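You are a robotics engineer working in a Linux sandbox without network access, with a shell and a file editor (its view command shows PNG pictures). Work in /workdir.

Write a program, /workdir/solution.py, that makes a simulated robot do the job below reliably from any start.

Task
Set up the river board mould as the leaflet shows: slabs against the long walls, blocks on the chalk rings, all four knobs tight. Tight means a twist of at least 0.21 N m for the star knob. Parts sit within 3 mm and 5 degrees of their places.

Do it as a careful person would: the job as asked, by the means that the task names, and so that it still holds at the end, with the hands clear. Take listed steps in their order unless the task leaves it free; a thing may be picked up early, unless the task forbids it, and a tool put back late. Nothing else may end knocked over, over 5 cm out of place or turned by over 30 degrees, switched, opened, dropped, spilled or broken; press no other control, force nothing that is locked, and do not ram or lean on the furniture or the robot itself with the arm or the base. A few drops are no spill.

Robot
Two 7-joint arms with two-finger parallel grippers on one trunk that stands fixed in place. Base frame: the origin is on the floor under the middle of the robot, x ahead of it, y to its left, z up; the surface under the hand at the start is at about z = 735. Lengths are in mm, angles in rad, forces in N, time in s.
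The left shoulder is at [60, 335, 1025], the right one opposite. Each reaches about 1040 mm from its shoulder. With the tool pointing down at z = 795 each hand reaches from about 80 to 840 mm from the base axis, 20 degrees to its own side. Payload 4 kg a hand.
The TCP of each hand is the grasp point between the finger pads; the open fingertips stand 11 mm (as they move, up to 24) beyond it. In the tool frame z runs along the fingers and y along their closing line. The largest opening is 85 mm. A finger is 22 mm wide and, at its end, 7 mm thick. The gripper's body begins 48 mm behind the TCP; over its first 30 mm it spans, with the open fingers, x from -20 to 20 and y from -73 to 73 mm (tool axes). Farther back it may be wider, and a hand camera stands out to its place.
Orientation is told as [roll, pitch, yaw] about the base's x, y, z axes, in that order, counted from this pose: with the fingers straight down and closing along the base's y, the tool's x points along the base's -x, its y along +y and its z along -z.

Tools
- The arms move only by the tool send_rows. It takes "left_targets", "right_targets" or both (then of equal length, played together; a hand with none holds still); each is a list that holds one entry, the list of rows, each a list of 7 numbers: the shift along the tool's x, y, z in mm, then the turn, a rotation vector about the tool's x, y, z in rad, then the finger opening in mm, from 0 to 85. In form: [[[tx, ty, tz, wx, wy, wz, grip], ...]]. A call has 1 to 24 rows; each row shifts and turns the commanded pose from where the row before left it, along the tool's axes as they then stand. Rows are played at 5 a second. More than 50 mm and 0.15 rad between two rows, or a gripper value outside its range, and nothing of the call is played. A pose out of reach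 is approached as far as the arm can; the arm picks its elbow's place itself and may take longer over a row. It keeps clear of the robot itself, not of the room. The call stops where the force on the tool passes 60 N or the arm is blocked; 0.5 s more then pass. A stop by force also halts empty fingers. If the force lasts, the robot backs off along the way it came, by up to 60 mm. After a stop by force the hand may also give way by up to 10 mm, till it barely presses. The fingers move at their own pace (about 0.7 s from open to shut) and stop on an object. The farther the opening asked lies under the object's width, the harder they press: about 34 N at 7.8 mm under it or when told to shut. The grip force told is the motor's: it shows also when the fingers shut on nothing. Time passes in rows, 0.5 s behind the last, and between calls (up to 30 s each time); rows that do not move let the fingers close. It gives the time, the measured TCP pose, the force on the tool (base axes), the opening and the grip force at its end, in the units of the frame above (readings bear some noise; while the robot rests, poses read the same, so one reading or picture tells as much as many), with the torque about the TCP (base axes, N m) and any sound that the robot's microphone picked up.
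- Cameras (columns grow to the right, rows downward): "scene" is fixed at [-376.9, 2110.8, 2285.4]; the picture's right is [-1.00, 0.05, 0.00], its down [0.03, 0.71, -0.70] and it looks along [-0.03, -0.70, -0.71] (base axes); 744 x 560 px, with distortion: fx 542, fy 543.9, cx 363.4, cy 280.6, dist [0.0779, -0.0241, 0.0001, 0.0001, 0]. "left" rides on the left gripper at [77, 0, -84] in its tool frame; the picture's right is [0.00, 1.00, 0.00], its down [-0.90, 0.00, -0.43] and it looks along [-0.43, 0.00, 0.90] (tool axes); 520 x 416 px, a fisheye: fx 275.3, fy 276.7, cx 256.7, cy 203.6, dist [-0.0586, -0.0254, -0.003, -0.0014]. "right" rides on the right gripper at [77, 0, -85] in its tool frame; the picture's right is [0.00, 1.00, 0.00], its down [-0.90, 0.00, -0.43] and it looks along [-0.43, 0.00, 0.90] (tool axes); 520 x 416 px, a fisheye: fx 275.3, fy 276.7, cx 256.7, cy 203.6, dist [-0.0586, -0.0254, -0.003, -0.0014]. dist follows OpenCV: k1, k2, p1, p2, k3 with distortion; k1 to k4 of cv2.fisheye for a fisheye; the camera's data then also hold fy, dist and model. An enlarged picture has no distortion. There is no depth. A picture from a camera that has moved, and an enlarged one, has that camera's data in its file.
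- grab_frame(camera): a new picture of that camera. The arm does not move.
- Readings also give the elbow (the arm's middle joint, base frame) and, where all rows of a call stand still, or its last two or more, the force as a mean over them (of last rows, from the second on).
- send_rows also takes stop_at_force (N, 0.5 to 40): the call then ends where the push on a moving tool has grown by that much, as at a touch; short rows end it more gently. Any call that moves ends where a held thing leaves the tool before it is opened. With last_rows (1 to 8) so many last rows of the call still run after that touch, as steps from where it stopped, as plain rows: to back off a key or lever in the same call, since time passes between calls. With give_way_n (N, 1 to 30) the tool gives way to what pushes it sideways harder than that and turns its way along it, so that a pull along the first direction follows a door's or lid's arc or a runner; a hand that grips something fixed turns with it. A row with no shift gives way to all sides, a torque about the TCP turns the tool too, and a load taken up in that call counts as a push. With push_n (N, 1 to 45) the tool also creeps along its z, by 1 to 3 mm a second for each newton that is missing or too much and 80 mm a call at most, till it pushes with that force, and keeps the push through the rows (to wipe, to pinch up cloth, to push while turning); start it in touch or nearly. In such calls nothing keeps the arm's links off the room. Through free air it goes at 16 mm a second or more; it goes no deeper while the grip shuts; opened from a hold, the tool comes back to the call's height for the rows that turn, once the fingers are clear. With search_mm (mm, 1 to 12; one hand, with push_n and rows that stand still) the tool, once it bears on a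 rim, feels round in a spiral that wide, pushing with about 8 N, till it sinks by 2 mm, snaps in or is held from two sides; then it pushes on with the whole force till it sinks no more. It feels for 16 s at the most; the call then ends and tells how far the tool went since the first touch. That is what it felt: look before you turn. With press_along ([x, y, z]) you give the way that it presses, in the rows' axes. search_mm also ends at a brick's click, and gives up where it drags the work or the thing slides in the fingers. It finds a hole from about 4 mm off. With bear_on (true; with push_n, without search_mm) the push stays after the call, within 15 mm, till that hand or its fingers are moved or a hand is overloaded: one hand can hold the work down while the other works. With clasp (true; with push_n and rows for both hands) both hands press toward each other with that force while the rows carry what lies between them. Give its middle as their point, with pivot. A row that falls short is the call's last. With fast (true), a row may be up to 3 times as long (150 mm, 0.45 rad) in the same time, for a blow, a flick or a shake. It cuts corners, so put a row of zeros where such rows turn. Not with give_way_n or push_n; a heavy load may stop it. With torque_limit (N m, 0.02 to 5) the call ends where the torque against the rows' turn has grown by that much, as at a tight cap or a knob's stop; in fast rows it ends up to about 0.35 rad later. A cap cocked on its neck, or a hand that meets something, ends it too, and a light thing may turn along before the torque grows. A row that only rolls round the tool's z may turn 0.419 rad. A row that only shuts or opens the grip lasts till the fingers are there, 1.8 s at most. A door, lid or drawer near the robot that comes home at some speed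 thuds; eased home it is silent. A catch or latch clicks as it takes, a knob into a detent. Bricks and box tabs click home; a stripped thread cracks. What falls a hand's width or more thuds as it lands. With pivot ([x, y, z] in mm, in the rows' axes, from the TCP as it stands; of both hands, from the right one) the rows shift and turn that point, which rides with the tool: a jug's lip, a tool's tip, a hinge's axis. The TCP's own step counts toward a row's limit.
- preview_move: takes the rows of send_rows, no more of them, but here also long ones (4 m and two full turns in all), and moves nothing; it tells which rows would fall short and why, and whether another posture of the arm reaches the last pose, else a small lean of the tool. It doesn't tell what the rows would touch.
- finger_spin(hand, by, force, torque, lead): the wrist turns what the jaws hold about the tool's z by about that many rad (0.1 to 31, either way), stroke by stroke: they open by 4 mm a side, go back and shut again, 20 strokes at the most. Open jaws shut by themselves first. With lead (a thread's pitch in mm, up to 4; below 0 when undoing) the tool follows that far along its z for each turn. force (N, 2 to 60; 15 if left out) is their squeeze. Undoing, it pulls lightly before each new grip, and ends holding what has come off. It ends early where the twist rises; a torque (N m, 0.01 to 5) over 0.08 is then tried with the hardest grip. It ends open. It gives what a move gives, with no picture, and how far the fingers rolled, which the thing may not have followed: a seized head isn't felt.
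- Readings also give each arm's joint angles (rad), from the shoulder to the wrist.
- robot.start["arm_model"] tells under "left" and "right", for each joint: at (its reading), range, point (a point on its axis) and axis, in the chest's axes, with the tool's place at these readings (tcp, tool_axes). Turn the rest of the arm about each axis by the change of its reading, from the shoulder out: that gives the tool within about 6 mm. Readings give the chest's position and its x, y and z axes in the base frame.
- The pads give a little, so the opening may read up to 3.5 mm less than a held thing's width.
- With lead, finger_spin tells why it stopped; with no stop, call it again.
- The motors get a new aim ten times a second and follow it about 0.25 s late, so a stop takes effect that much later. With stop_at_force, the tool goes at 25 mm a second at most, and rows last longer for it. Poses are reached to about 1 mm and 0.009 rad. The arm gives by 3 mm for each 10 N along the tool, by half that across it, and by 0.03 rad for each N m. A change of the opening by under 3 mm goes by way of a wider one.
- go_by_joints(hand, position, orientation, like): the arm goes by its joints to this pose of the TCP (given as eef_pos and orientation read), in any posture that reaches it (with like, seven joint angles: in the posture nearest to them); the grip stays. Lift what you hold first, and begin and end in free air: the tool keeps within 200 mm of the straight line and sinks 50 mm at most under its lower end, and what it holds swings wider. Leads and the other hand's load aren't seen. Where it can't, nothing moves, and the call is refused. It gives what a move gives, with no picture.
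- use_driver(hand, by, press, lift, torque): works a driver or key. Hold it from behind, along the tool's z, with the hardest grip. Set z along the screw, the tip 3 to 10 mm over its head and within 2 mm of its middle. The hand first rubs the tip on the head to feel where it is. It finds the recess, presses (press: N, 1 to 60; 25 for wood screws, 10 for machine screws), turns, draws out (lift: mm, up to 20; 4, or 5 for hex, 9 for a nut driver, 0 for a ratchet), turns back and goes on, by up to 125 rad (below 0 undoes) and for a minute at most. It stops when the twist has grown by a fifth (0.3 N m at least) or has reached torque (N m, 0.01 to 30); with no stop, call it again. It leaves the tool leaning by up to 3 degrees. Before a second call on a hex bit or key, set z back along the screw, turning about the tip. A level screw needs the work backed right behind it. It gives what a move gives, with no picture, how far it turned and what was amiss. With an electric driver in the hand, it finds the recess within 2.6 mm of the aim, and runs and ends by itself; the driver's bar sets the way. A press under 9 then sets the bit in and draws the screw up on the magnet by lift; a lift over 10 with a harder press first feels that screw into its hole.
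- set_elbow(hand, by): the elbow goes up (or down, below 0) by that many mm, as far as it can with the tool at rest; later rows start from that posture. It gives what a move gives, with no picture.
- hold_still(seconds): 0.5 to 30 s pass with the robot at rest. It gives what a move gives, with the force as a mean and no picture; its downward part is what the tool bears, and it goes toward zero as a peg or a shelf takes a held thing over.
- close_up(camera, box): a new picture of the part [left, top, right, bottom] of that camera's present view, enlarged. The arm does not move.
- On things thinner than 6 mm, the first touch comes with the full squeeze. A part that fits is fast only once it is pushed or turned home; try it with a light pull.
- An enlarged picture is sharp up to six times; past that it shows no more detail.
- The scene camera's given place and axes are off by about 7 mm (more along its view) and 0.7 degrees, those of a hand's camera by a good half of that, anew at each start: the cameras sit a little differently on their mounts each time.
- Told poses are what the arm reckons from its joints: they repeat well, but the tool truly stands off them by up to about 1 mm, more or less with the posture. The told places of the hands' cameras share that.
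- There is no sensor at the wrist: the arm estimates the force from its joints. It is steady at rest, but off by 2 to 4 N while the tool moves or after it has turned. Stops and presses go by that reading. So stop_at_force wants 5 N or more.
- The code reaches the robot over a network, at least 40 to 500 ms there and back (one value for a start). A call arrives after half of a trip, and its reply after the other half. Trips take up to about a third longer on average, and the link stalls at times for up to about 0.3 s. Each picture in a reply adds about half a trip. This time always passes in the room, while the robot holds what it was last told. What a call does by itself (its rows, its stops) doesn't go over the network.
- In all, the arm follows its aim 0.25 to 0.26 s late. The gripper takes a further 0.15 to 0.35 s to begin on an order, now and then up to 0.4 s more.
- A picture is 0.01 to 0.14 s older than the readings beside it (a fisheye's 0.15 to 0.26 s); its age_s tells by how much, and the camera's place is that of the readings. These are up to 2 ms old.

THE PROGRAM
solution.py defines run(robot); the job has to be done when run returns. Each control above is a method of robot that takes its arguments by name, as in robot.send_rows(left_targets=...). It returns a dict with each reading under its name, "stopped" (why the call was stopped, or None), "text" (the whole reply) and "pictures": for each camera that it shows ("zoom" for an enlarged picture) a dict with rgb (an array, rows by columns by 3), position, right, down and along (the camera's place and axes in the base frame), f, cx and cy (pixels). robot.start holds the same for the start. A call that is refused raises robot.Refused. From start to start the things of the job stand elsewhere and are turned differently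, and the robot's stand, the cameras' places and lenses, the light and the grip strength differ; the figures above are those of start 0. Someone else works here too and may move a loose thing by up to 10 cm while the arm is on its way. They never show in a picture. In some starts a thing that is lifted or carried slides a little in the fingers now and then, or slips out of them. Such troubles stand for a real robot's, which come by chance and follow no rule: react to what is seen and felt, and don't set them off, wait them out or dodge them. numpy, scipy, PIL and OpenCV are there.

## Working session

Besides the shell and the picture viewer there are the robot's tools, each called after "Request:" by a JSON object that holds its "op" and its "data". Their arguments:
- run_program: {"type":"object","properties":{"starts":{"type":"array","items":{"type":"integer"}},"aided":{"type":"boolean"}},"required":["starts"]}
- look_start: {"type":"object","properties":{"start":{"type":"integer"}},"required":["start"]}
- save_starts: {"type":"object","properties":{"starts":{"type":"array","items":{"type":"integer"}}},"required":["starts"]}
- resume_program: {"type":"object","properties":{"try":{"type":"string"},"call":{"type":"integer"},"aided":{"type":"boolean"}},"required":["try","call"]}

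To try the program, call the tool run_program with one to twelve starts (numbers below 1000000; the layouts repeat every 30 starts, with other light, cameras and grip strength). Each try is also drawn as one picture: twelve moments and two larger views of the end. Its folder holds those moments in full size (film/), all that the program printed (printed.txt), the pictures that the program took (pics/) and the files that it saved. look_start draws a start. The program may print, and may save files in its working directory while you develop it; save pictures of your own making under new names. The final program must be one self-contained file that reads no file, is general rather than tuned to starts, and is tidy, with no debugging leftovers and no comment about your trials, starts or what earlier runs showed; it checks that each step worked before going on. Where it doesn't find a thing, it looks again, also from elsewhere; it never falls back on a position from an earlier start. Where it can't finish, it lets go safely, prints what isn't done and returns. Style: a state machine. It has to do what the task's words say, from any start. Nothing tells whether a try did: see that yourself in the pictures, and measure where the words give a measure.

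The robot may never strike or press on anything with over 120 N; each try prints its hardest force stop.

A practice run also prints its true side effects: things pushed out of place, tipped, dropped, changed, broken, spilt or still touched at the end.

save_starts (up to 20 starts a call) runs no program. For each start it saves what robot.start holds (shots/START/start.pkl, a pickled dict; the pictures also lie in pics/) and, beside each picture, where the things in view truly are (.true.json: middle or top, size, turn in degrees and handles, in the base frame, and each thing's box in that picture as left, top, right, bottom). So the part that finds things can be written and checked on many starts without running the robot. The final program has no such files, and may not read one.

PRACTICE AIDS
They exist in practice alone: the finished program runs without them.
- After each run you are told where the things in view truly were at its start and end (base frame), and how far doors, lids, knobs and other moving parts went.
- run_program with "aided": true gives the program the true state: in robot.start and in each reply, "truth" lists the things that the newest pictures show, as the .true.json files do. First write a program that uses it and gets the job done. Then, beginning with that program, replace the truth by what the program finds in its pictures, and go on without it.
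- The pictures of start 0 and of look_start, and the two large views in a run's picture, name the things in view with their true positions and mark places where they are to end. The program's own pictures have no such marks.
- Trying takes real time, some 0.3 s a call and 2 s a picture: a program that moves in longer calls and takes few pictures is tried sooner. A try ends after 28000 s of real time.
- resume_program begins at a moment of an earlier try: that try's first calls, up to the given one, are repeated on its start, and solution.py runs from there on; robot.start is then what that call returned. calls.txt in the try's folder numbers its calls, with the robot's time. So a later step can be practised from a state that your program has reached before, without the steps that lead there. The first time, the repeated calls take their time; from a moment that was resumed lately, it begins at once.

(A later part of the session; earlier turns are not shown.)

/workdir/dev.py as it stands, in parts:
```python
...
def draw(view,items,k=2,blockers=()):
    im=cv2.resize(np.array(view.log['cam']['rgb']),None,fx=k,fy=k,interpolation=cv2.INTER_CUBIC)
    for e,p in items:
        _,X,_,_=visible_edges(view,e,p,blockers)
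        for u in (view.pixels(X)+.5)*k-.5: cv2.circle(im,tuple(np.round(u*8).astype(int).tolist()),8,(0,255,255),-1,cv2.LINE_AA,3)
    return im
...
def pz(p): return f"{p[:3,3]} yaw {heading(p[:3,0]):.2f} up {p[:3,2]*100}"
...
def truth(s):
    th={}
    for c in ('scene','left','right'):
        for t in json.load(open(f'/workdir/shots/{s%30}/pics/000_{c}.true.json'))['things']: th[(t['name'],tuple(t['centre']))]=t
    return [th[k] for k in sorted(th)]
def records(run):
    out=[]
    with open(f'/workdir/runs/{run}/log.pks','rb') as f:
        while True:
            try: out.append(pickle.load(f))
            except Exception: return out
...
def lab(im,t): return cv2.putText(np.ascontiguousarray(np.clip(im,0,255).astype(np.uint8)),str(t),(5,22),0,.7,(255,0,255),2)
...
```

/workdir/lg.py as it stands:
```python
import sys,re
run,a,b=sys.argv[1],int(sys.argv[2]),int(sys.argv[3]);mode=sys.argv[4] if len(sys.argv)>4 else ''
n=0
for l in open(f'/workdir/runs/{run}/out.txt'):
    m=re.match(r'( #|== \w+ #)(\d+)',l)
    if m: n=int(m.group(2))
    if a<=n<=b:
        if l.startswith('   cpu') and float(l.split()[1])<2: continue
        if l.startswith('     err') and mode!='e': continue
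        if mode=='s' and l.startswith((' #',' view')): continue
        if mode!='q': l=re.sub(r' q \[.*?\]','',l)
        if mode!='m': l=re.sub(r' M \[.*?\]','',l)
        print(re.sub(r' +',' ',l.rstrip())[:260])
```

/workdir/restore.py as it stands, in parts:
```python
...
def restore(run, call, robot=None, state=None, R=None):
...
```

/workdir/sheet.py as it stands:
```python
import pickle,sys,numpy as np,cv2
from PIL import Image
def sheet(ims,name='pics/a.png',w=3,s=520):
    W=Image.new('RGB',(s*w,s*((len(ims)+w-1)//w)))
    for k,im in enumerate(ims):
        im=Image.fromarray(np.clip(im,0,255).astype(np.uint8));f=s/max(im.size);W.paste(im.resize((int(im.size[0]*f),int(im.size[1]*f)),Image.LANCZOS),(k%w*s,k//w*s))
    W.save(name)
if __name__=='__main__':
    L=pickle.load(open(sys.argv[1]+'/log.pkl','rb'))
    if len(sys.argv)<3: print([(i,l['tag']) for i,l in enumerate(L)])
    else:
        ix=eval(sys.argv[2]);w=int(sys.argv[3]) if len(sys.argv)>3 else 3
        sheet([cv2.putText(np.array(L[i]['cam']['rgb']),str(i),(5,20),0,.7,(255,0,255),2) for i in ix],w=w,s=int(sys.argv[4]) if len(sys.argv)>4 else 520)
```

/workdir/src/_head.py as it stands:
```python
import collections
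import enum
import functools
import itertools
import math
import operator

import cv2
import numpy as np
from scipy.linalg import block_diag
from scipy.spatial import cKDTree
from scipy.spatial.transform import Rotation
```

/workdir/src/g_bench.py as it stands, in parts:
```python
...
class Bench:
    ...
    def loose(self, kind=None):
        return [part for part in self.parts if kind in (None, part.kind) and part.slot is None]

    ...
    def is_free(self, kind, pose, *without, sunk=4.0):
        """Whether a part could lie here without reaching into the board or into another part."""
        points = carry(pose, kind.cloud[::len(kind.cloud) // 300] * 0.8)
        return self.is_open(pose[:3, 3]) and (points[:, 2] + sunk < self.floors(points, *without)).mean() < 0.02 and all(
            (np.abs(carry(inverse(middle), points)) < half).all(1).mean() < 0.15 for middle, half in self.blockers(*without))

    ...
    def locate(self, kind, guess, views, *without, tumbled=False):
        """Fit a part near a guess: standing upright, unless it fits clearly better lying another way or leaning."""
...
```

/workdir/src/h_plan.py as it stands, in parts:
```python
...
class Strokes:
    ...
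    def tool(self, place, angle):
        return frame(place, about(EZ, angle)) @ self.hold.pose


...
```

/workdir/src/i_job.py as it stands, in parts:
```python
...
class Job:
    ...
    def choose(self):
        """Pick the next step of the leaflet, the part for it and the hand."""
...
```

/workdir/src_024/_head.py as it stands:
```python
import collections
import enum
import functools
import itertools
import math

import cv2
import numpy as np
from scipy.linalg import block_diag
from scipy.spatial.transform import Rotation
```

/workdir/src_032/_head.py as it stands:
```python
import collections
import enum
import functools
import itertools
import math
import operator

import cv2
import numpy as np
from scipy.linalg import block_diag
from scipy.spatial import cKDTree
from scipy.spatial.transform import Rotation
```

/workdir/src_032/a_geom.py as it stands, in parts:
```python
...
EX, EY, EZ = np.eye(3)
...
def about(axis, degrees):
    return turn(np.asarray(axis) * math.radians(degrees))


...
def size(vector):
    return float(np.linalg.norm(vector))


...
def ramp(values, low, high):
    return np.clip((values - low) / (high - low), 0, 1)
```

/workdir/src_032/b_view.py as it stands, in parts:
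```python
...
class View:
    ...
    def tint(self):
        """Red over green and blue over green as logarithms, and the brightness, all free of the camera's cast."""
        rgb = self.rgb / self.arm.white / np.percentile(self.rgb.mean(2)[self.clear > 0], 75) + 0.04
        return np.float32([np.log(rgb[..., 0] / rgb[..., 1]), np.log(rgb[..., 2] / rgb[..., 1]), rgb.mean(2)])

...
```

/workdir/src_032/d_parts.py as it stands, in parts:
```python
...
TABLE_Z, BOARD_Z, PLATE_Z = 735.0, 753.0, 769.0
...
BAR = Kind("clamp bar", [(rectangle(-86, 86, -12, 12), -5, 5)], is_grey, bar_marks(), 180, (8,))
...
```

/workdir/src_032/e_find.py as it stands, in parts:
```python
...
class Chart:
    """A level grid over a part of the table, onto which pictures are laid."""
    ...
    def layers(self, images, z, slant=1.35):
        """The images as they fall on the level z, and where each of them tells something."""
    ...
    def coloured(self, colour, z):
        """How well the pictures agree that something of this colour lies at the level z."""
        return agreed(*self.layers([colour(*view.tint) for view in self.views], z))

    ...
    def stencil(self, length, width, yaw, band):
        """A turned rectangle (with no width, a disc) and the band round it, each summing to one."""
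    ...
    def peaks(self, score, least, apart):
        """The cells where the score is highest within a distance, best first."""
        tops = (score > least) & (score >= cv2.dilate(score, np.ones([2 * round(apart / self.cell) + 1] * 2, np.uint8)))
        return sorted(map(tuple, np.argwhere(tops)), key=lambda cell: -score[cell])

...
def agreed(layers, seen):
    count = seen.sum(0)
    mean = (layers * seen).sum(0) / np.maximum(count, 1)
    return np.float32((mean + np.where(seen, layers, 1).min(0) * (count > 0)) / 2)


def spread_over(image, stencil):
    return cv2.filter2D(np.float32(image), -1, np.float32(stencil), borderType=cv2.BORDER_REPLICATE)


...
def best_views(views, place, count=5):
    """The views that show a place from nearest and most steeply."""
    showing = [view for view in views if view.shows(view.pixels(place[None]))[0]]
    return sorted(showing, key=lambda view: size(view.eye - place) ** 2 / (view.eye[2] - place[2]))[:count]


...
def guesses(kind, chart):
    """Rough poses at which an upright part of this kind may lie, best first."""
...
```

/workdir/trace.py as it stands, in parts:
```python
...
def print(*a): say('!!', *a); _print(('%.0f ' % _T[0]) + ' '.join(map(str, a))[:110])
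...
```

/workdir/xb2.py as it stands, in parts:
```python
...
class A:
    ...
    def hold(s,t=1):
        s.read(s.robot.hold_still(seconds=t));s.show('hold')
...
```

```bash
cd /workdir && python lg.py 033_start150 277 292 | grep -v "^ view" | cut -c1-230; echo; python lg.py 033_start154 293 312 | grep -v "^ view" | cut -c1-260
```

```text
== CHOOSE #277 t 700
 plan clamp bar [561.18 275.6 757.98] yaw -180.0 up [ -0. -0. 100.] r0.69 left cost 1.2 hold [12.67 0. 21.3 ] lean 0 roll 0 open 24/40/36 left clamp bar
== APPROACH #277 t 700
 #278 706.2 go<travel r [479.0, -470.3, 999.9] [0.005, -0.003, -1.569] F [1.0, 0.2, 0.0] gap 36.0 0.1
 #279 711.8 go<travel l [548.9, 275.8, 834.8] [0.0, 0.002, -3.138] F [1.5, 0.7, -0.2] gap 40.0 0.2
 plan clamp bar [559.89 275.71 757.98] yaw 179.9 up [ -0. -0. 100.] r0.86 left cost 0.8 hold [ 0. 0. 21.3] lean 0 roll 0 open 24/36/36 left clamp bar
== GRASP #280 t 712
 #281 714.8 go<settle l [560.5, 276.2, 835.5] [0.0, 0.0, 3.136] F [-0.8, -0.1, -0.1] gap 36.0 0.1
 #282 718.5 grasp<<module> l [560.6, 274.1, 784.7] [0.007, 0.001, 3.135] F [-1.2, -0.7, 7.7] gap 36.8 2.0
!! GRASP: a finger met something beside a clamp bar
 clamp bar [-20.83 330.23 -11.05] yaw 179.8 up [ 0.01 0.01 100. ] r0.86 None | plate [581.22 -54.49 769. ] yaw 0.1 up [ -0
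== RECOVER #282 t 718
 #283 720.5 grip<recover l [560.9, 273.6, 784.1] [0.014, 0.004, 3.14] F [-2.5, -1.7, 8.1] gap 37.6 2.0
 #284 723.9 go<rise l [560.5, 276.0, 893.1] [0.002, 0.003, -3.142] F [1.8, 0.3, -1.7] gap 36.4 0.1
 clamp bar [-20.83 330.23 -11.05] yaw 179.8 up [ 0.01 0.01 100. ] r0.86 None | plate [581.22 -54.49 769. ] yaw 0.1 up [ -0
== CHOOSE #284 t 724
 plan clamp bar [559.89 275.71 757.98] yaw 179.9 up [ -0. -0. 100.] r0.86 left cost 1.3 hold [25.33 0. 21.3 ] lean 0 roll 0 open 24/40/36 left clamp bar
== APPROACH #284 t 724
 #285 727.4 go<travel l [534.3, 275.9, 834.6] [0.0, 0.003, -3.142] F [2.1, 2.4, 0.2] gap 40.4 0.1
 plan clamp bar [559.89 275.71 757.98] yaw 179.9 up [ -0. -0. 100.] r0.86 left cost 1.3 hold [25.33 0. 21.3 ] lean 0 roll 0 open 24/40/36 left clamp bar
== SEARCH #286 t 727
 #287 734.5 go<travel l [580.2, 310.7, 960.1] [0.0, 0.0, 1.049] F [0.8, 4.7, -0.1] gap 84.8 0.0
 #289 741.4 go<travel l [521.0, 282.2, 960.2] [0.0, 0.002, 2.963] F [2.0, 1.5, -1.0] gap 84.8 0.0
 #291 748.4 go<travel l [567.2, 236.7, 960.2] [0.002, -0.002, -1.394] F [0.1, 3.9, -0.6] gap 84.8 0.0
 plate [581.22 -54.49 769. ] yaw 0.1 up [ -0.01 -0.01 100. ]
 part knob [388.28 -21.28 762.98] yaw 29.3 up [ 0. 0. 100.] 0.62
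 part knob [ 408.84 -138.69 762.98] yaw -4.3 up [ 0. -0. 100.] 0.62
 part knob [371.43 50.04 762.98] yaw 36.7 up [ -0. 0. 100.] 0.59
 part knob [ 367.79 -243.6 762.98] yaw 52.1 up [ 0. -0. 100.] 0.58
 part spirit level [341.37 134.91 750.97] yaw 176.5 up [-99.86 5.33 0. ] 0.69
 part clamp bar [473.1 264.67 757.98] yaw 2.4 up [ -0. 0. 100.] 0.77
== CHOOSE #292 t 748
 plan clamp bar [473.1 264.67 757.98] yaw 2.4 up [ -0. 0. 100.] r0.77 left cost 1.0 hold [ 0. 0. 21.3] lean 0 roll 0 open 24/40/36 left clamp bar
== APPROACH #292 t 748

 #293 657.5 go<travel l [501.5, 511.1, 865.1] [0.058, -0.11, -2.135] F [0.2, 0.2, -1.0] gap 40.3 0.0
 #294 659.2 go<travel l [501.7, 510.7, 838.3] [0.058, -0.11, -2.136] F [1.0, 0.7, -1.1] gap 40.3 0.0
 plan clamp bar [504.69 506.41 749.18] yaw -122.4 up [-1.94 14.8 98.88] r0.93 left cost 0.7 hold [ 0. 0. 21.3] lean 0 roll 0 open 24/40/36 left clamp bar
== GRASP #295 t 659
 #296 661.1 go<settle l [498.5, 512.8, 838.8] [0.096, -0.112, -2.133] F [0.8, 1.0, -1.6] gap 40.3 0.1
 #297 665.1 grasp<<module> l [504.8, 509.0, 769.5] [0.096, -0.113, -2.133] F [-0.4, -0.9, 0.9] gap 40.3 0.0
 #298 666.8 grip<grasp l [504.9, 509.4, 770.1] [0.101, -0.119, -2.133] F [-0.2, -0.2, 0.5] gap 24.4 36.9
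 #300 669.2 go<grasp l [504.4, 510.1, 800.8] [0.101, -0.119, -2.133] F [-0.4, -0.9, -1.8] gap 22.9 0.8
 clamp bar [-75.03 410.22 -19.55] yaw -122.3 up [-2.41 15.1 98.82] r0.93 None | plate [580.46 95.11 769. ] yaw -0.1 up [ -
== CARRY #300 t 669
 #301 670.4 go<travel l [504.9, 510.1, 803.3] [0.105, -0.115, -2.133] F [-0.3, 0.1, 1.4] gap 12.5 0.1 stopped in row 2 (left hand): the held thing left the tool; the commanded pose is now the measured one
!! CARRY: the arm was stopped on its way
 clamp bar [-75.03 410.22 -19.55] yaw -122.3 up [-2.41 15.1 98.82] r0.93 None | plate [580.46 95.11 769. ] yaw -0.1 up [ -
== RECOVER #301 t 670
 #302 671.4 grip<recover l [503.5, 509.6, 801.0] [0.101, -0.119, -2.133] F [-0.7, -0.3, 0.4] gap 12.5 0.0
 #303 674.1 go<rise l [503.9, 510.1, 894.7] [0.101, -0.119, -2.133] F [-1.3, -1.4, -0.4] gap 12.5 0.1
 clamp bar [-74.91 410.94 13.65] yaw -122.3 up [-2.96 14.97 98.83] r0.93 None | plate [580.46 95.11 769. ] yaw -0.1 up [ -
== SEARCH #303 t 674
 #304 680.6 go<travel l [524.4, 537.3, 952.0] [0.014, -0.012, 1.38] F [1.2, 0.8, -1.2] gap 85.3 0.1
 #305 683.0 go<travel l [526.9, 540.8, 958.9] [0.004, 0.002, 1.047] F [1.8, 2.1, -2.5] gap 85.3 0.1
 #307 689.0 go<travel l [467.6, 512.3, 959.3] [0.0, 0.0, 2.969] F [-0.9, -0.4, -0.1] gap 85.3 0.0
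 #309 695.1 go<travel l [513.4, 466.8, 959.6] [0.002, 0.002, -1.4] F [0.9, 0.8, -1.9] gap 85.3 0.1
 plate [580.46 95.11 769. ] yaw -0.1 up [ -0.01 0.02 100. ]
 part knob [377.9 144.57 762.99] yaw 59.6 up [ -0. 0. 100.] 0.63
 part knob [388.27 -3.21 762.99] yaw 26.5 up [ 0. 0. 100.] 0.59
 part knob [370.79 250.89 762.99] yaw 62.4 up [ 0. -0. 100.] 0.58
 part knob [378.07 79.63 762.99] yaw -10.4 up [ -0. 0. 100.] 0.54
 part spirit level [377.76 -54.56 760.49] yaw 1.8 up [ 0. 0. 100.] 0.60
 part clamp bar [500.43 507.14 747.57] yaw -125.3 up [ 3.84 9.46 99.48] 0.87
== CHOOSE #310 t 695
 plan clamp bar [500.43 507.14 747.57] yaw -125.3 up [ 3.84 9.46 99.48] r0.87 left cost 1.4 hold [25.33 0. 21.3 ] lean 0 roll 0 open 24/40/36 left clamp bar
== APPROACH #310 t 695
 #311 701.3 go<travel l [485.0, 489.4, 836.2] [0.026, -0.103, -2.181] F [-1.0, 0.8, 1.0] gap 40.0 0.1
 plan clamp bar [500.52 507.12 748.38] yaw -125.3 up [ 4.08 11.52 99.25] r0.91 left cost 1.2 hold [25.33 0. 21.3 ] lean 0 roll 0 open 24/40/36 left clamp bar
== GRASP #312 t 701
```

```bash
cd /workdir && python lg.py 033_start159 47 47 s | cut -c1-120 | grep -E "bar|level"; python lg.py 033_start159 40 46 s | cut -c1-120 | grep -E "bar|level";python lg.py 033_start159 288 377 s| grep -vE "^ view|cpu" | cut -c1-170 | grep -E "==|bar|!!"
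```

```text
 part clamp bar [ 421.12 -288.09 758. ] yaw 95.8 up [ 0. -0. 100.] 0.86
 part spirit level [ 519.54 -368.29 750.96] yaw -84.1 up [ 8.05 -99.68 0. ] 0.86
== CHOOSE #288 t 630
 plan clamp bar [ 421.12 -288.09 758. ] yaw 95.8 up [ 0. -0. 100.] r0.86 right cost 0.9 hold [ 0. 0. 21.3] lean 0 roll 0 open 24/40/36 right clamp bar
== APPROACH #288 t 630
 plan clamp bar [ 421.09 -288.35 758. ] yaw 95.9 up [ -0. 0. 100.] r0.86 right cost 0.7 hold [ 0. 0. 21.3] lean 0 roll 0 open 24/40/36 right clamp bar
== GRASP #292 t 642
!! GRASP: a finger met something beside a clamp bar
 clamp bar [-152.73 -336.05 -11.07] yaw 97.0 up [ -0.01 -0.01 100. ] r0.86 None | plate [580.4 44.63 769.01] yaw -1.1 up [
== RECOVER #294 t 647
 clamp bar [-152.73 -336.05 -11.07] yaw 97.0 up [ -0.01 -0.01 100. ] r0.86 None | plate [580.4 44.63 769.01] yaw -1.1 up [
== CHOOSE #296 t 651
 plan clamp bar [ 421.09 -288.35 758. ] yaw 95.9 up [ -0. 0. 100.] r0.86 right cost 0.7 hold [ 0. 0. 21.3] lean 0 roll 0 open 24/40/36 right clamp bar
== INSPECT #296 t 651
 clamp bar [-158.11 -333.5 -11.06] yaw 96.1 up [ -0.01 -0.01 100. ] r0.86 None | plate [580.21 44.67 769.01] yaw -0.2 up [
 seen clamp bar [-158.11 -333.5 -11.06] None
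== CHOOSE #302 t 668
 plan clamp bar [ 421.09 -288.35 758. ] yaw 95.9 up [ -0. 0. 100.] r0.86 right cost 1.1 hold [ 0. 0. 21.3] lean 0 roll 0 open 24/40/36 right clamp bar
== APPROACH #302 t 668
 plan clamp bar [ 421.09 -288.35 758. ] yaw 95.9 up [ -0. 0. 100.] r0.86 right cost 1.1 hold [ 0. 0. 21.3] lean 0 roll 0 open 24/40/36 right clamp bar
== SEARCH #304 t 674
 part clamp bar [ 452.64 -228.3 758. ] yaw 93.0 up [ 0. -0. 100.] 0.84
== CHOOSE #311 t 695
 plan clamp bar [ 421.09 -288.35 758. ] yaw 95.9 up [ -0. 0. 100.] r0.86 right cost 1.1 hold [ 0. 0. 21.3] lean 0 roll 0 open 24/40/36 right clamp bar
== INSPECT #311 t 695
 clamp bar [-157.97 -333.35 -11.05] yaw 96.0 up [ -0.01 -0.01 100. ] r0.86 None | plate [580.02 44.55 769.01] yaw -0.2 up [
 seen clamp bar [-126.59 -273.21 -11.05] None
== CHOOSE #318 t 716
 plan clamp bar [ 452.64 -228.3 758. ] yaw 93.0 up [ 0. -0. 100.] r0.84 right cost 1.0 hold [ 0. 0. 21.3] lean 0 roll 0 open 24/40/36 right clamp bar
== APPROACH #318 t 716
 plan clamp bar [ 452.79 -228.42 758. ] yaw 93.0 up [ 0. -0. 100.] r0.91 right cost 0.7 hold [ 0. 0. 21.3] lean 0 roll 0 open 24/40/36 right clamp bar
== GRASP #320 t 722
 clamp bar [-126.79 -273.45 -11.06] yaw 93.0 up [ 0.17 -0. 100. ] r0.91 None | plate [580.02 44.55 769.01] yaw -0.2 up [
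== CARRY #325 t 731
 clamp bar [-126.79 -273.45 -11.06] yaw 93.0 up [ 0.17 -0. 100. ] r0.91 None | plate [580.02 44.55 769.01] yaw -0.2 up [
== ALIGN #326 t 736
 clamp bar [ -0.5 -54.86 73.19] yaw -179.8 up [ 0.08 0.43 100. ] r0.86 None | plate [580.11 44.41 769.01] yaw -0.2 up [
== INSERT #330 t 741
 clamp bar [ 0.18 -55.08 44.79] yaw 179.7 up [ 0.18 -0.37 100. ] r0.86 None | plate [580.11 44.41 769.01] yaw -0.2 up [
== RELEASE #333 t 750
 clamp bar [ 0.18 -55.08 44.79] yaw 179.7 up [ 0.18 -0.37 100. ] r0.86 None | plate [580.11 44.41 769.01] yaw -0.2 up [
== CHECK #335 t 753
 clamp bar [ 0.28 -55.32 45. ] yaw 179.8 up [ -0.01 -0.01 100. ] r0.93 right clamp bar | plate [580.37 44.29 769.01] yaw -0.2 up [
== CHOOSE #336 t 753
 plan clamp bar [580.49 -11.03 814.01] yaw 179.6 up [ 0. 0. 100.] r0.93 right cost 0.7 hold [ 0. 0. 21.3] lean 0 roll 0 open 24/40/36 right clamp bar
== SURVEY #336 t 753
 part clamp bar [452.38 423.33 740. ] yaw 0.2 up [ 0. -0. 100.] 0.50
== CHOOSE #377 t 869
```

```bash
cd /workdir && cat src/e_find.py | sed -n 1,281p
```

```text
# ---------------------------------------------------------------- finding things in pictures

class Chart:
    """A level grid over a part of the table, onto which pictures are laid."""

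    def __init__(self, views, low, high, cell):
        self.views, self.cell = views, cell
        self.xy = np.stack(np.meshgrid(np.arange(low[0], high[0], cell), np.arange(low[1], high[1], cell),
                                       indexing="ij"), -1)

    def layers(self, images, z, slant=1.35):
        """The images as they fall on the level z, and where each of them tells something."""
        points = np.dstack([self.xy, np.full(self.xy.shape[:2], z)])
        layers, seen = [], []
        for view, image in zip(self.views, images):
            pixels = view.pixels(points)
            layers.append(view.sample(pixels, image))
            seen.append(view.shows(pixels) & (np.linalg.norm(self.xy - view.eye[:2], axis=2) < slant * (view.eye[2] - z)))
        return np.array(layers), np.array(seen)

    def coloured(self, colour, z):
        """How well the pictures agree that something of this colour lies at the level z."""
        return agreed(*self.layers([colour(*view.tint) for view in self.views], z))

    def share(self, colour, z):
        """The share of the pictures that show this colour at the level z."""
        layers, seen = self.layers([colour(*view.tint) for view in self.views], z)
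        return (layers * seen).sum(0) / np.maximum(seen.sum(0), 1)

    def stencil(self, length, width, yaw, band):
        """A turned rectangle (with no width, a disc) and the band round it, each summing to one."""
        reach = math.ceil((math.hypot(length, width) / 2 + 1.5 * band) / self.cell)
        offsets = np.moveaxis(np.mgrid[-reach:reach + 1, -reach:reach + 1], 0, -1) * self.cell @ about(EZ, yaw)[:2, :2]
        out = (np.abs(offsets) - [length / 2, width / 2]).max(2) if width else np.linalg.norm(offsets, axis=2) - length / 2
        inside = np.clip(0.5 - out / self.cell, 0, 1)
        around = np.clip(0.5 - (out - band) / self.cell, 0, 1) - inside
        return inside / inside.sum(), around / around.sum()

    def peaks(self, score, least, apart):
        """The cells where the score is highest within a distance, best first."""
        tops = (score > least) & (score >= cv2.dilate(score, np.ones([2 * round(apart / self.cell) + 1] * 2, np.uint8)))
        return sorted(map(tuple, np.argwhere(tops)), key=lambda cell: -score[cell])

    def patches(self, image, length, width, least, band=8.0):
        """Where a rectangle of this size stands out in the image: score, place and yaw, best first."""
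        yaws = np.arange(0, 180, math.degrees(min(0.1, 12 / length)))
        scores = np.array([spread_over(image, np.subtract(*self.stencil(length, width, yaw, band))) for yaw in yaws])
        score, best = scores.max(0), scores.argmax(0)
        return [(score[cell], self.xy[cell], yaws[best[cell]]) for cell in self.peaks(score, least, 12)]

    def spots(self, image, diameter, least):
        """The same for a disc, which has to stand out on all its sides."""
        inside, around = self.stencil(diameter, 0, 0, 8.0)
        bearings = np.arctan2(*(np.indices(around.shape) - len(around) // 2))
        sides = [around * np.maximum(0, np.cos(bearings - angle)) ** 2 for angle in np.arange(8) * np.pi / 4]
        beside = np.array([spread_over(image, side / side.sum()) for side in sides])
        score = spread_over(image, inside) - (beside.mean(0) + beside.max(0)) / 2
        return [(score[cell], self.xy[cell], 0.0) for cell in self.peaks(score, least, 12)]


def agreed(layers, seen):
    count = seen.sum(0)
    mean = (layers * seen).sum(0) / np.maximum(count, 1)
    return np.float32((mean + np.where(seen, layers, 1).min(0) * (count > 0)) / 2)


def spread_over(image, stencil):
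    return cv2.filter2D(np.float32(image), -1, np.float32(stencil), borderType=cv2.BORDER_REPLICATE)


def spot_plate(views):
    """The pose of the white plate on the wooden board, roughly, or None."""
    chart = Chart(views, (150, -550), (950, 550), 5.0)
    warmth = [np.log((view.rgb[..., 0] + 10) / (view.rgb[..., 2] + 10)) for view in views]
    layers, seen = chart.layers(warmth, PLATE_Z, 3.0)
    layers -= np.array([np.percentile(layer[where], 30) for layer, where in zip(layers, seen)])[:, None, None]
    share = seen / np.maximum(seen.sum(0), 1)
    white = (np.exp(-(layers / 0.17) ** 2) * share).sum(0) + 0.6 * ~seen.any(0)
    wood = (np.exp(-((layers - 0.42) / 0.2) ** 2) * share).sum(0)
    best, pose = 0.12, None
    for yaw in np.arange(-90, 90, 3.0):
        inside, around = chart.stencil(170, 310, yaw, 20)
        score = spread_over(white, inside) ** 3 * spread_over(wood, around)
        cell = np.unravel_index(score.argmax(), score.shape)
        if score[cell] > best:
            best, pose = score[cell], frame([*chart.xy[cell], PLATE_Z], about(EZ, yaw)) @ frame(-PLATE_MIDDLE)
    return pose


def fit_camera(arm, plate, views):
    """Set the arm's camera mount and white balance from views of the plate. Gives the plate's pose and the fit."""
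    fits = []
    for shift in ((0, 0, 0), (0, 12, 0), (0, -12, 0), (10, 0, 0), (-10, 0, 0)):
        arm.mount = arm.told_mount
        pose, _ = fit_mount(arm, rim(PLATE_OUTLINE, 0, 1, 8, sign=-1), plate @ frame(shift), views, (12, 10, 8, 6, 4, 3, 2))
        fits.append((*fit_mount(arm, plate_edges(), pose, views, (2, 1.5, 1.5, 1, 1, 1)), arm.mount))
        if fits[-1][1] > 0.85:
            break
    pose, quality, arm.mount = max(fits, key=lambda fit: fit[1])
    for view in views:
        view.clear = view.clear_pixels()
    arm.white = white_of(views, pose)
    return pose, quality


def white_of(views, plate):
    """The colour that the white plate has in these views."""
    points = carry(plate, [[x, y, 0] for x in range(-50, 51, 10) for y in range(-120, 121, 10)])
    colours = np.vstack([view.sample(view.pixels(points))[view.shows(view.pixels(points))] for view in views])
    colours = colours[colours.max(1) <= max(245, np.percentile(colours.max(1), 10))]
    return np.median(colours / colours.mean(1, keepdims=True), 0)


def best_views(views, place, count=5):
    """The views that show a place from nearest and most steeply."""
    showing = [view for view in views if view.shows(view.pixels(place[None]))[0]]
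    return sorted(showing, key=lambda view: size(view.eye - place) ** 2 / (view.eye[2] - place[2]))[:count]


def colour_match(kind, pose, views, blockers=()):
    """The share of a part's upper side that has its colour in the views."""
    points = carry(pose, kind.cloud[::len(kind.cloud) // 150] * 0.75)
    shares = []
    for view in views:
        pixels = view.pixels(points)
        clear = view.shows(pixels) & ~hidden_by(blockers, view.eye, points)
        shares.append(kind.colour(*view.sample(pixels[clear], np.dstack(view.tint)).T))
    shares = np.concatenate(shares + [[]])
    return float(shares.mean()) if len(shares) else 0.0


def bar_guesses(chart, highest):
    """Poses of bars from pairs of dark holes in bright grey."""
    levels = np.arange(TABLE_Z + 10, highest, 6.0)
    around = chart.stencil(13, 0, 0, 3)[1]
    ring = np.uint8(around > around.max() / 2)
    scores = []
    for z in levels:
        light, seen = chart.layers([cv2.GaussianBlur(view.tint[2], (0, 0), 1) for view in chart.views], z, 1.0)
        contrast = np.array([np.clip(1 - (layer + 0.1) / (cv2.erode(layer, ring) + 0.1), 0, 1) for layer in light])
        scores.append(agreed(contrast, seen) * ramp(spread_over(chart.coloured(is_grey, z), around), 0.4, 0.8))
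    score, best = np.max(scores, 0), np.argmax(scores, 0)
    holes = [(score[cell], np.r_[chart.xy[cell], levels[best[cell]]]) for cell in chart.peaks(score, 0.1, 8)[:30]]
    pairs = [(min(s, t), a, b) for (s, a), (t, b) in itertools.combinations(holes, 2) if abs(size(a - b) - 2 * STUD_X) < 7]
    return [frame((a + b) / 2 - BAR.height / 2 * EZ, swing(unit((a - b) * [1, 1, 0]), a - b) @ about(EZ, heading(a - b)))
            for _, a, b in sorted(pairs, key=lambda pair: -pair[0])[:6]]


def guesses(kind, chart):
    """Rough poses at which an upright part of this kind may lie, best first."""
    if kind is BAR:
        return bar_guesses(chart, PLATE_Z + 16)
    found = []
    for floor in (BOARD_Z, TABLE_Z + 3, PLATE_Z, PLATE_Z + 18):
        image = chart.coloured(kind.colour, floor + kind.height - (4 if kind.round else 0))
        peaks = (chart.spots(image, kind.length - 2, 0.12 if kind is KNOB else 0.2) if kind.round else
                 chart.patches(image, kind.length, min(kind.width, 42), 0.3))
        found += [(score, frame([*xy, floor + kind.height / 2], about(EZ, yaw))) for score, xy, yaw in peaks[:40]]
    return [pose for _, pose in sorted(found, key=lambda entry: -entry[0])]


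def tumbled_guesses(kind, chart, known):
    """Rough poses of a long part that has fallen, from the space that all views show in its colour beside known parts."""
    if kind is BAR:
        return bar_guesses(chart, PLATE_Z + 70)
    clouds = [carry(part.pose, part.kind.hull) for part in known if part.kind.colour is kind.colour]
    images = [kind.colour(*view.tint) * view.beside(clouds) for view in chart.views]
    levels = np.arange(TABLE_Z + 4, PLATE_Z + 80, 6.0)
    volume = np.array([agreed(*chart.layers(images, z)) for z in levels])
    level, row, column = np.nonzero(volume > 0.6)
    points, found = np.c_[chart.xy[row, column], levels[level]], []
    for _, xy, yaw in chart.patches(volume.max(0), 0.9 * kind.length, 36, 0.2):
        near = points[(np.abs((points[:, :2] - xy) @ about(EZ, yaw)[:2, :2]) < (kind.length / 2 + 12, 32)).all(1)]
        if len(near) > 50:
            axis = np.linalg.eigh(np.cov(near.T))[1][:, -1]
            found.append(frame(near.mean(0), swing(axis * [1, 1, 0], axis) @ about(EZ, heading(axis))))
    return found


def spaced(poses):
    """The poses without those that lie close to an earlier one."""
    kept = []
    for pose in poses:
        if all(size(pose[:2, 3] - other[:2, 3]) > 14 for other in kept):
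            kept.append(pose)
    return kept


def best_fit(kind, starts, views, blockers, prior, reach=6.0, edges=None, known=0.0):
    """Fit a part from several first guesses. Gives the best pose and how well edges and colour agree with it.

    Glare can wash a colour out, so for a part that is known to be there the colour counts as at least that good.
    """
    edges = kind.edges if edges is None else edges
    rough = [fit_pose(edges, start, views, reach * np.array([1, 0.7, 0.45, 0.3]), prior, blockers) for start in starts]
    rough.sort(key=lambda fit: -fit[1] * (0.3 + colour_match(kind, fit[0], views, blockers)))
    fine = [fit_pose(edges, pose, views, (1.5, 1.0, 1.0), prior, blockers) for pose, _ in rough[:3]]
    rated = [(pose, share * max(known, ramp(colour_match(kind, pose, views, blockers), 0.2, 0.6))) for pose, share in fine]
    return max(rated, key=lambda fit: fit[1])


def grooves_sorted(kind, pose, views):
    """The pose, turned end for end if it is a long wall's and the views show the grooves on its other side."""
    if kind is not LONG_WALL:
        return pose
    x, y, z = kind.edges[:, :3].T
    grooves = kind.edges[(np.abs(np.abs(x) - GROOVE_Y) < 7.1) & (y > 2) & (y < 7.9) & (z > 19.9)]
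    ways = spun(pose, 0, 180)
    this, other = (fit_pose(grooves, way, views, (1.5, 1.0), stiffness(0.3, 0.01))[1] for way in ways)
    return ways[other > this + 0.15]


def spun(pose, *angles):
    return [pose @ frame(rot=about(EZ, angle)) for angle in angles]


def first_spins(kind):
    """The turns about its upright axis that the fit of a part has to start from."""
    return {SLAB: (0, 180), KNOB: (0, 20, 40)}.get(kind, (0,))


def tipped_turns(kind, tilt, guess):
    """The ways in which a round part can lie at a tilt, beginning with the way that it is guessed to lean."""
    first = heading(guess[:3, 2])
    return [about(EZ, first + yaw) @ about(EY, tilt) @ about(EZ, spin)
            for yaw in range(0, 360 if tilt < 180 else 30, 30) for spin in ((0, 30) if kind is KNOB else (0,))]


def polished(fit, again):
    """A fit, made again from round its own result for as long as that gains."""
    better = again(fit[0])
    return polished(better, again) if better[1] > fit[1] + 0.01 else fit


def fit_round(kind, starts, views, blockers, prior):
    """Fit a round part. Its edges are short, so a fit that is not clear is tried again from round itself."""
    def nudged(pose):
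        ways = [frame(pose[:3, 3] + shift, about(EZ, yaw) @ pose[:3, :3])
                for shift in (0 * EX, 5 * EX, -5 * EX, 5 * EY, -5 * EY) for yaw in (-25, 0, 25)]
        return best_fit(kind, ways + spun(pose, 30), views, blockers, prior, 4.0)

    fit = best_fit(kind, starts, views, blockers, prior)
    return polished(fit, nudged) if 0.2 < fit[1] < 0.6 else fit


def fit_tumbled(kind, guess, views, blockers):
    """Fit a long part that may lie with any of its sides up."""
    nudges = [frame(shift) for shift in np.vstack([np.diag([8, 4, 4]), np.diag([-8, -4, -4]), 22 * EX, -22 * EX])]
    nudges += [frame(rot=about(EX, roll)) for roll in (-30, -12, 0, 12, 30)]

    def nudged(pose):
        return best_fit(kind, [pose @ nudge for nudge in nudges], views, blockers, stiffness(8, 10))

    def merit(fit):
        """A slab's underside has no rings that could be missed, so it fits more easily."""
        return fit[1] + 0.15 * (kind is SLAB and fit[0][2, 2] > 0.7)

    fits = [nudged(way @ frame(rot=about(EX, roll))) for way in spun(guess, *first_spins(kind))
            for roll in range(0, 360 if kind in (LONG_WALL, SLAB) else 180, 90)]
    return max((polished(fit, nudged) for fit in sorted(fits, key=merit)[-3:]), key=merit)


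def regions(chart, image, least_area):
    """The enclosing rectangles (pose, length, width) of the large connected regions of an image, largest first."""
    mask = cv2.morphologyEx(np.uint8(image > 0.4), cv2.MORPH_OPEN, np.ones((3, 3), np.uint8))
    outlines = cv2.findContours(mask, cv2.RETR_EXTERNAL, cv2.CHAIN_APPROX_NONE)[0]
    found = []
    for outline in sorted(outlines, key=cv2.contourArea, reverse=True):
        if cv2.contourArea(outline) * chart.cell ** 2 > least_area:
            middle, sides, yaw = cv2.minAreaRect(np.float32(chart.xy[outline[:, 0, 1], outline[:, 0, 0]]))
            found.append((frame([*middle, 0], about(EZ, yaw)), *sides))
    return found


def slide_onto(edges, starts, views, reach):
    """Fit a level outline from several first guesses. Gives the best pose and the share of edges found."""
    prior = stiffness([50, 50, 0.05], [0.01, 0.01, 20])
    return max((fit_pose(edges, start, views, reach * np.array([1, 0.7, 0.5, 0.3, 0.2, 0.12]), prior)
                for start in starts), key=lambda fit: fit[1])
```

```bash
cd /workdir && cat t34.py | cut -c1-240; cat > t44.py <<'E'
from dev import *
run='033_start159'
R=records(run)
print([ (t['centre'],t.get('turn')) for t in truth(9) if 'bar' in t['name']], [k for k in truth(9)[0]])
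job,st,rec=restore(run,377,state='CHOOSE',R=R)
P=[p for p in job.bench.loose(BAR)][0]
ims=[]
for lo,hi in((0,48),(336,378)):
    views=[job.view_no(l['number']) for l in R if l['kind']=='view' and lo<l['call']<hi and l['cam'].get('model')=='fisheye']
    B=best_views(views,P.place,4)
    print(job.bench.locate(BAR,P.pose,B,P)[1])
    ims+=[lab(draw(v,[(BAR.edges,P.pose)],1),v.number) for v in B]
sheet(ims,w=4,s=480)
E
python t44.py
```

```text
from t32 import *
def first(r):
    R=records(r);call=[l['call'] for l in R if l['kind']=='job' and l['state']=='CHOOSE'][0]
    job,_,_=restore(r,call,state='CHOOSE',R=R);B=job.bench;B.parts=[p for p in B.parts if p.kind not in (KNOB,LEVEL)]
    return job,B,Chart(job.views,B.plate[:2,3]-(265,540),B.plate[:2,3]+(200,560),3.0)
def crop(v,items,c,k=5,h=150):
    im=draw(v,items,k);c=(v.pixels(np.array(c)[None])[0]*k).astype(int);im=np.pad(im,((h,h),(h,h),(0,0)));im=im[c[1]:c[1]+2*h,c[0]:c[0]+2*h]
    return (255*(im/255.)**.6).astype(np.uint8)
if __name__=='__main__':
  ims=[]
  for r in sys.argv[1:]:
    job,B,ch=first(r);G=spaced([g for g in guesses(KNOB,ch) if B.is_free(KNOB,g,sunk=10)]);print(r,len(G),[tuple(g[:3,3].round().astype(int).tolist()) for g in G[:10]])
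    B.find(KNOB,ch);print('  found',[(*p.place.round().astype(int).tolist(),round(p.tilt),float(round(p.rating,2))) for p in B.loose(KNOB)]);print('  true',[(*t['centre'],t.get('tilt',0)) for t in truth(int(r.split('start')[1])) if 'knob' i
    for p in B.loose(KNOB):
        if p.tilt>10: ims+=[crop(v,[(KNOB.edges[::3],p.pose)],p.place) for v in best_views(job.views,p.place,4)]
  sheet(ims,w=4,s=300)
[([421.0, -288.0, 758.0], None), ([450.0, 421.0, 740.0], None)] ['name', 'centre', 'size', 'yaw', 'tilt', 'foot_top_z', 'box']
0.4521848323583437
0.4974048248466907
```

View /workdir/pics/a.png

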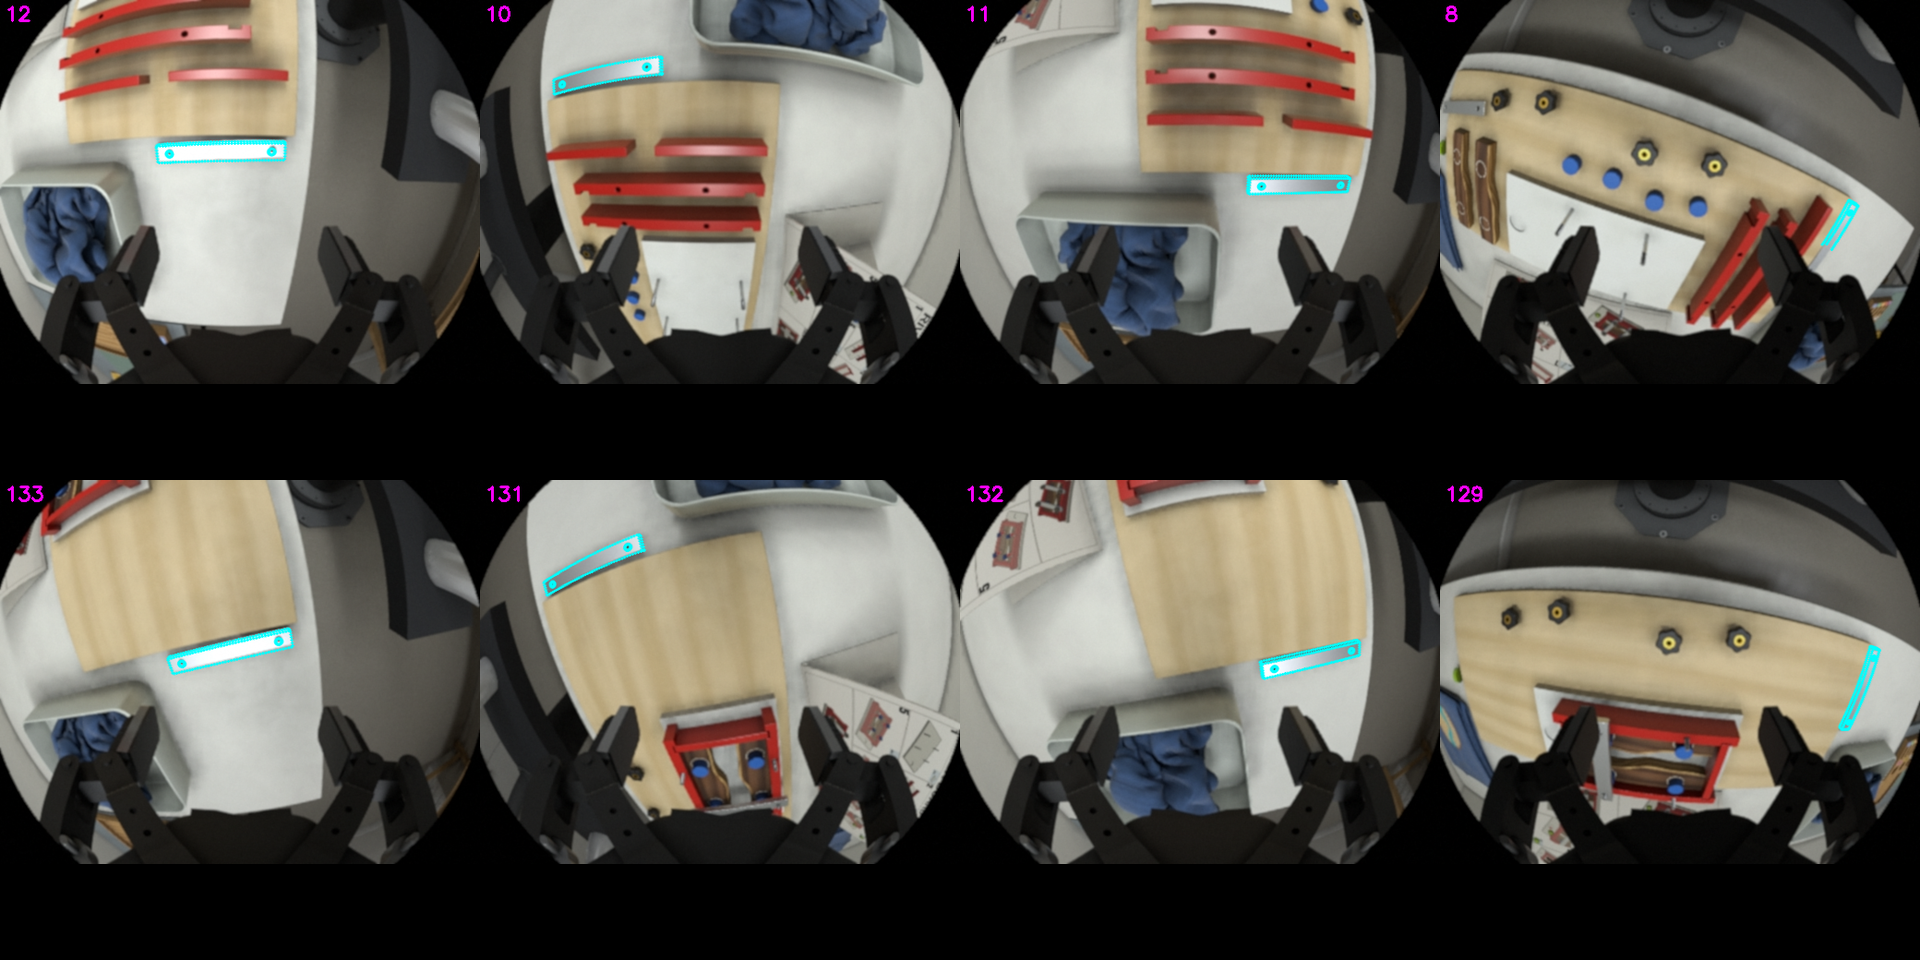

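```bash
cd /workdir && cat > t45.py <<'E'
from dev import *
import time
def survey_views(job,R,lo,hi):
    return [job.view_no(l['number']) for l in R if l['kind']=='view' and lo<l['call']<=hi and l['number']>1 and l['cam'].get('model')=='fisheye']
def first(run):
    R=records(run);call=[l['call'] for l in R if l['kind']=='job' and l['state']=='CHOOSE'][0]
    job,_,_=restore(run,call,state='CHOOSE',R=R);B=job.bench
    return job,B,Chart(survey_views(job,R,0,call),B.plate[:2,3]-(265,540),B.plate[:2,3]+(200,560),3.0)
if __name__=='__main__':
    run='033_start159'
    job,B,ch=first(run);B.parts=[p for p in B.parts if p.kind is not BAR]
    for g in guesses(BAR,ch):
        f=B.locate(BAR,g,best_views(ch.views,g[:3,3],4));print(g[:3,3],B.is_free(BAR,g,sunk=10),pz(f[0]),f[1],B.is_free(BAR,f[0],sunk=8))
    job,st,rec=restore(run,377,state='CHOOSE')
    t=time.time();print(job.choose(),time.time()-t,job.dragging and (job.dragging.cost,job.dragging.goal[:3,3]),job.plan and (job.plan.cost,job.plan.opening,job.plan.hold.offset,job.plan.hold.lean,job.plan.tool[:3,2]))
E
python t45.py; grep -l "The mould is set up" runs/*/printed.txt | sed 's/.*start//;s/\/.*//' | awk '{print $1%30}' | sort -n | uniq -c | tr '\n' ';' | tr -s ' '
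```

```text
[ 421.51 -286.87  758.  ] True [ 421.12 -288.09  758.  ] yaw 95.83 up [  0.  -0. 100.] 0.863190512935925 True
State.DRAG 7.419956207275391 (1.0320750676725685, array([452.33, 440.33, 740.  ])) None
 2 0; 1 1; 2 2; 2 3; 2 4; 2 5; 1 6; 1 7; 1 8; 2 11; 2 12; 1 13; 2 14; 1 15; 1 16; 1 17; 1 18; 1 19; 1 20; 1 21; 1 24; 1 26; 1 27; 1 28; 1 29;
```

```bash
cd /workdir && cat > t46.py <<'E'
from t45 import *
def hole_map(chart,highest):
    levels = np.arange(TABLE_Z + 10, highest, 6.0)
    around = chart.stencil(13, 0, 0, 3)[1]
    ring = np.uint8(around > around.max() / 2)
    S=[];C=[];G=[];N=[]
    for z in levels:
        light, seen = chart.layers([cv2.GaussianBlur(view.tint[2], (0, 0), 1) for view in chart.views], z, 1.0)
        contrast = np.array([np.clip(1 - (layer + 0.1) / (cv2.erode(layer, ring) + 0.1), 0, 1) for layer in light])
        g=ramp(spread_over(chart.coloured(is_grey, z), around), 0.4, 0.8)
        S.append(agreed(contrast, seen) * g);C.append(np.where(seen,contrast,np.nan));G.append(g)
    return levels,np.array(S),np.array(C),np.array(G)
for run in sys.argv[1:]:
    job,B,ch=first(run);lv,S,C,G=hole_map(ch,PLATE_Z+16);sc=S.max(0);pk=ch.peaks(sc,0.03,8)
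    print(run,'peaks>.1:',sum(sc[c]>.1 for c in pk),'>.05',sum(sc[c]>.05 for c in pk),'>.03',len(pk))
    for t in truth(int(run.split('start')[1])):
        if 'bar' in t['name']:
            for s in (-1,1):
                h=np.array(t['centre'][:2])+s*68*about(EZ,t['yaw'])[:2,0]
                near=[(i,c) for i,c in enumerate(pk) if size(ch.xy[c]-h)<7]
                if near:
                    i,c=near[0];k=S[:,c[0],c[1]].argmax();cc=C[k,:,c[0],c[1]]
                    print('  z',t['centre'][2],'rank',i,'%.2f'%sc[c],'grey %.2f'%G[k][c],cc[~np.isnan(cc)])
                else: print('  z',t['centre'][2],'none')
E
ls -d runs/0{21,24,27,33}_* | tr '\n' ' ' | sed 's/runs\///g'; python t46.py 033_start159 033_start158 033_start160 027_start170 027_start147
```

```text
021_start120 021_start121 021_start122 021_start123 021_start124 021_start125 021_start126 021_start127 021_start128 021_start129 021_start130 021_start131 024_start132 024_start133 024_start134 024_start135 024_start136 024_start137 024_start138 024_start139 024_start140 024_start141 024_start142 024_start143 027_start144 027_start145 027_start146 027_start147 027_start148 027_start149 027_start151 027_start152 027_start163 027_start167 027_start169 027_start170 033_start150 033_start153 033_start154 033_start155 033_start156 033_start157 033_start158 033_start159 033_start160 033_start161 033_start162 033_start164 033_start159 peaks>.1: 4 >.05 5 >.03 14
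  z 758.0 rank 1 0.38 grey 1.00 [0.43 0.36 0.41 0.42]
  z 758.0 rank 0 0.39 grey 1.00 [0.35 0.51 0.33 0.46 0.59]
  z 740.0 rank 4 0.10 grey 1.00 [0.22 0.2  0.04]
  z 740.0 rank 2 0.27 grey 1.00 [0.24 0.33 0.31]
033_start158 peaks>.1: 5 >.05 9 >.03 20
  z 740.0 rank 2 0.27 grey 1.00 [0.25 0.28 0.33]
  z 740.0 rank 3 0.18 grey 1.00 [0.11 0.18 0.5 ]
  z 758.0 rank 0 0.53 grey 1.00 [0.54 0.64 0.49 0.62]
  z 758.0 rank 1 0.39 grey 1.00 [0.29 0.72 0.57 0.41]
033_start160 peaks>.1: 5 >.05 8 >.03 13
  z 740.0 rank 2 0.45 grey 1.00 [0.41 0.44 0.59]
  z 740.0 rank 0 0.48 grey 1.00 [0.51 0.47 0.51]
  z 758.0 rank 1 0.46 grey 1.00 [0.45 0.44 0.47 0.59]
  z 758.0 rank 3 0.37 grey 1.00 [0.31 0.51 0.44 0.46]
027_start170 peaks>.1: 4 >.05 10 >.03 17
  z 740.0 rank 2 0.37 grey 1.00 [0.33 0.38 0.49]
  z 740.0 rank 1 0.42 grey 1.00 [0.44 0.42 0.42]
  z 758.0 rank 0 0.47 grey 1.00 [0.48 0.53 0.46 0.5 ]
  z 758.0 rank 3 0.36 grey 1.00 [0.31 0.53 0.44 0.36]
027_start147 peaks>.1: 6 >.05 9 >.03 16
  z 758.0 rank 1 0.34 grey 1.00 [0.53 0.36 0.28]
  z 758.0 rank 0 0.46 grey 1.00 [0.55 0.53 0.42]
  z 740.0 rank 4 0.18 grey 1.00 [0.33 0.19 0.14]
  z 740.0 rank 2 0.30 grey 1.00 [0.25 0.39 0.44 0.35]
```

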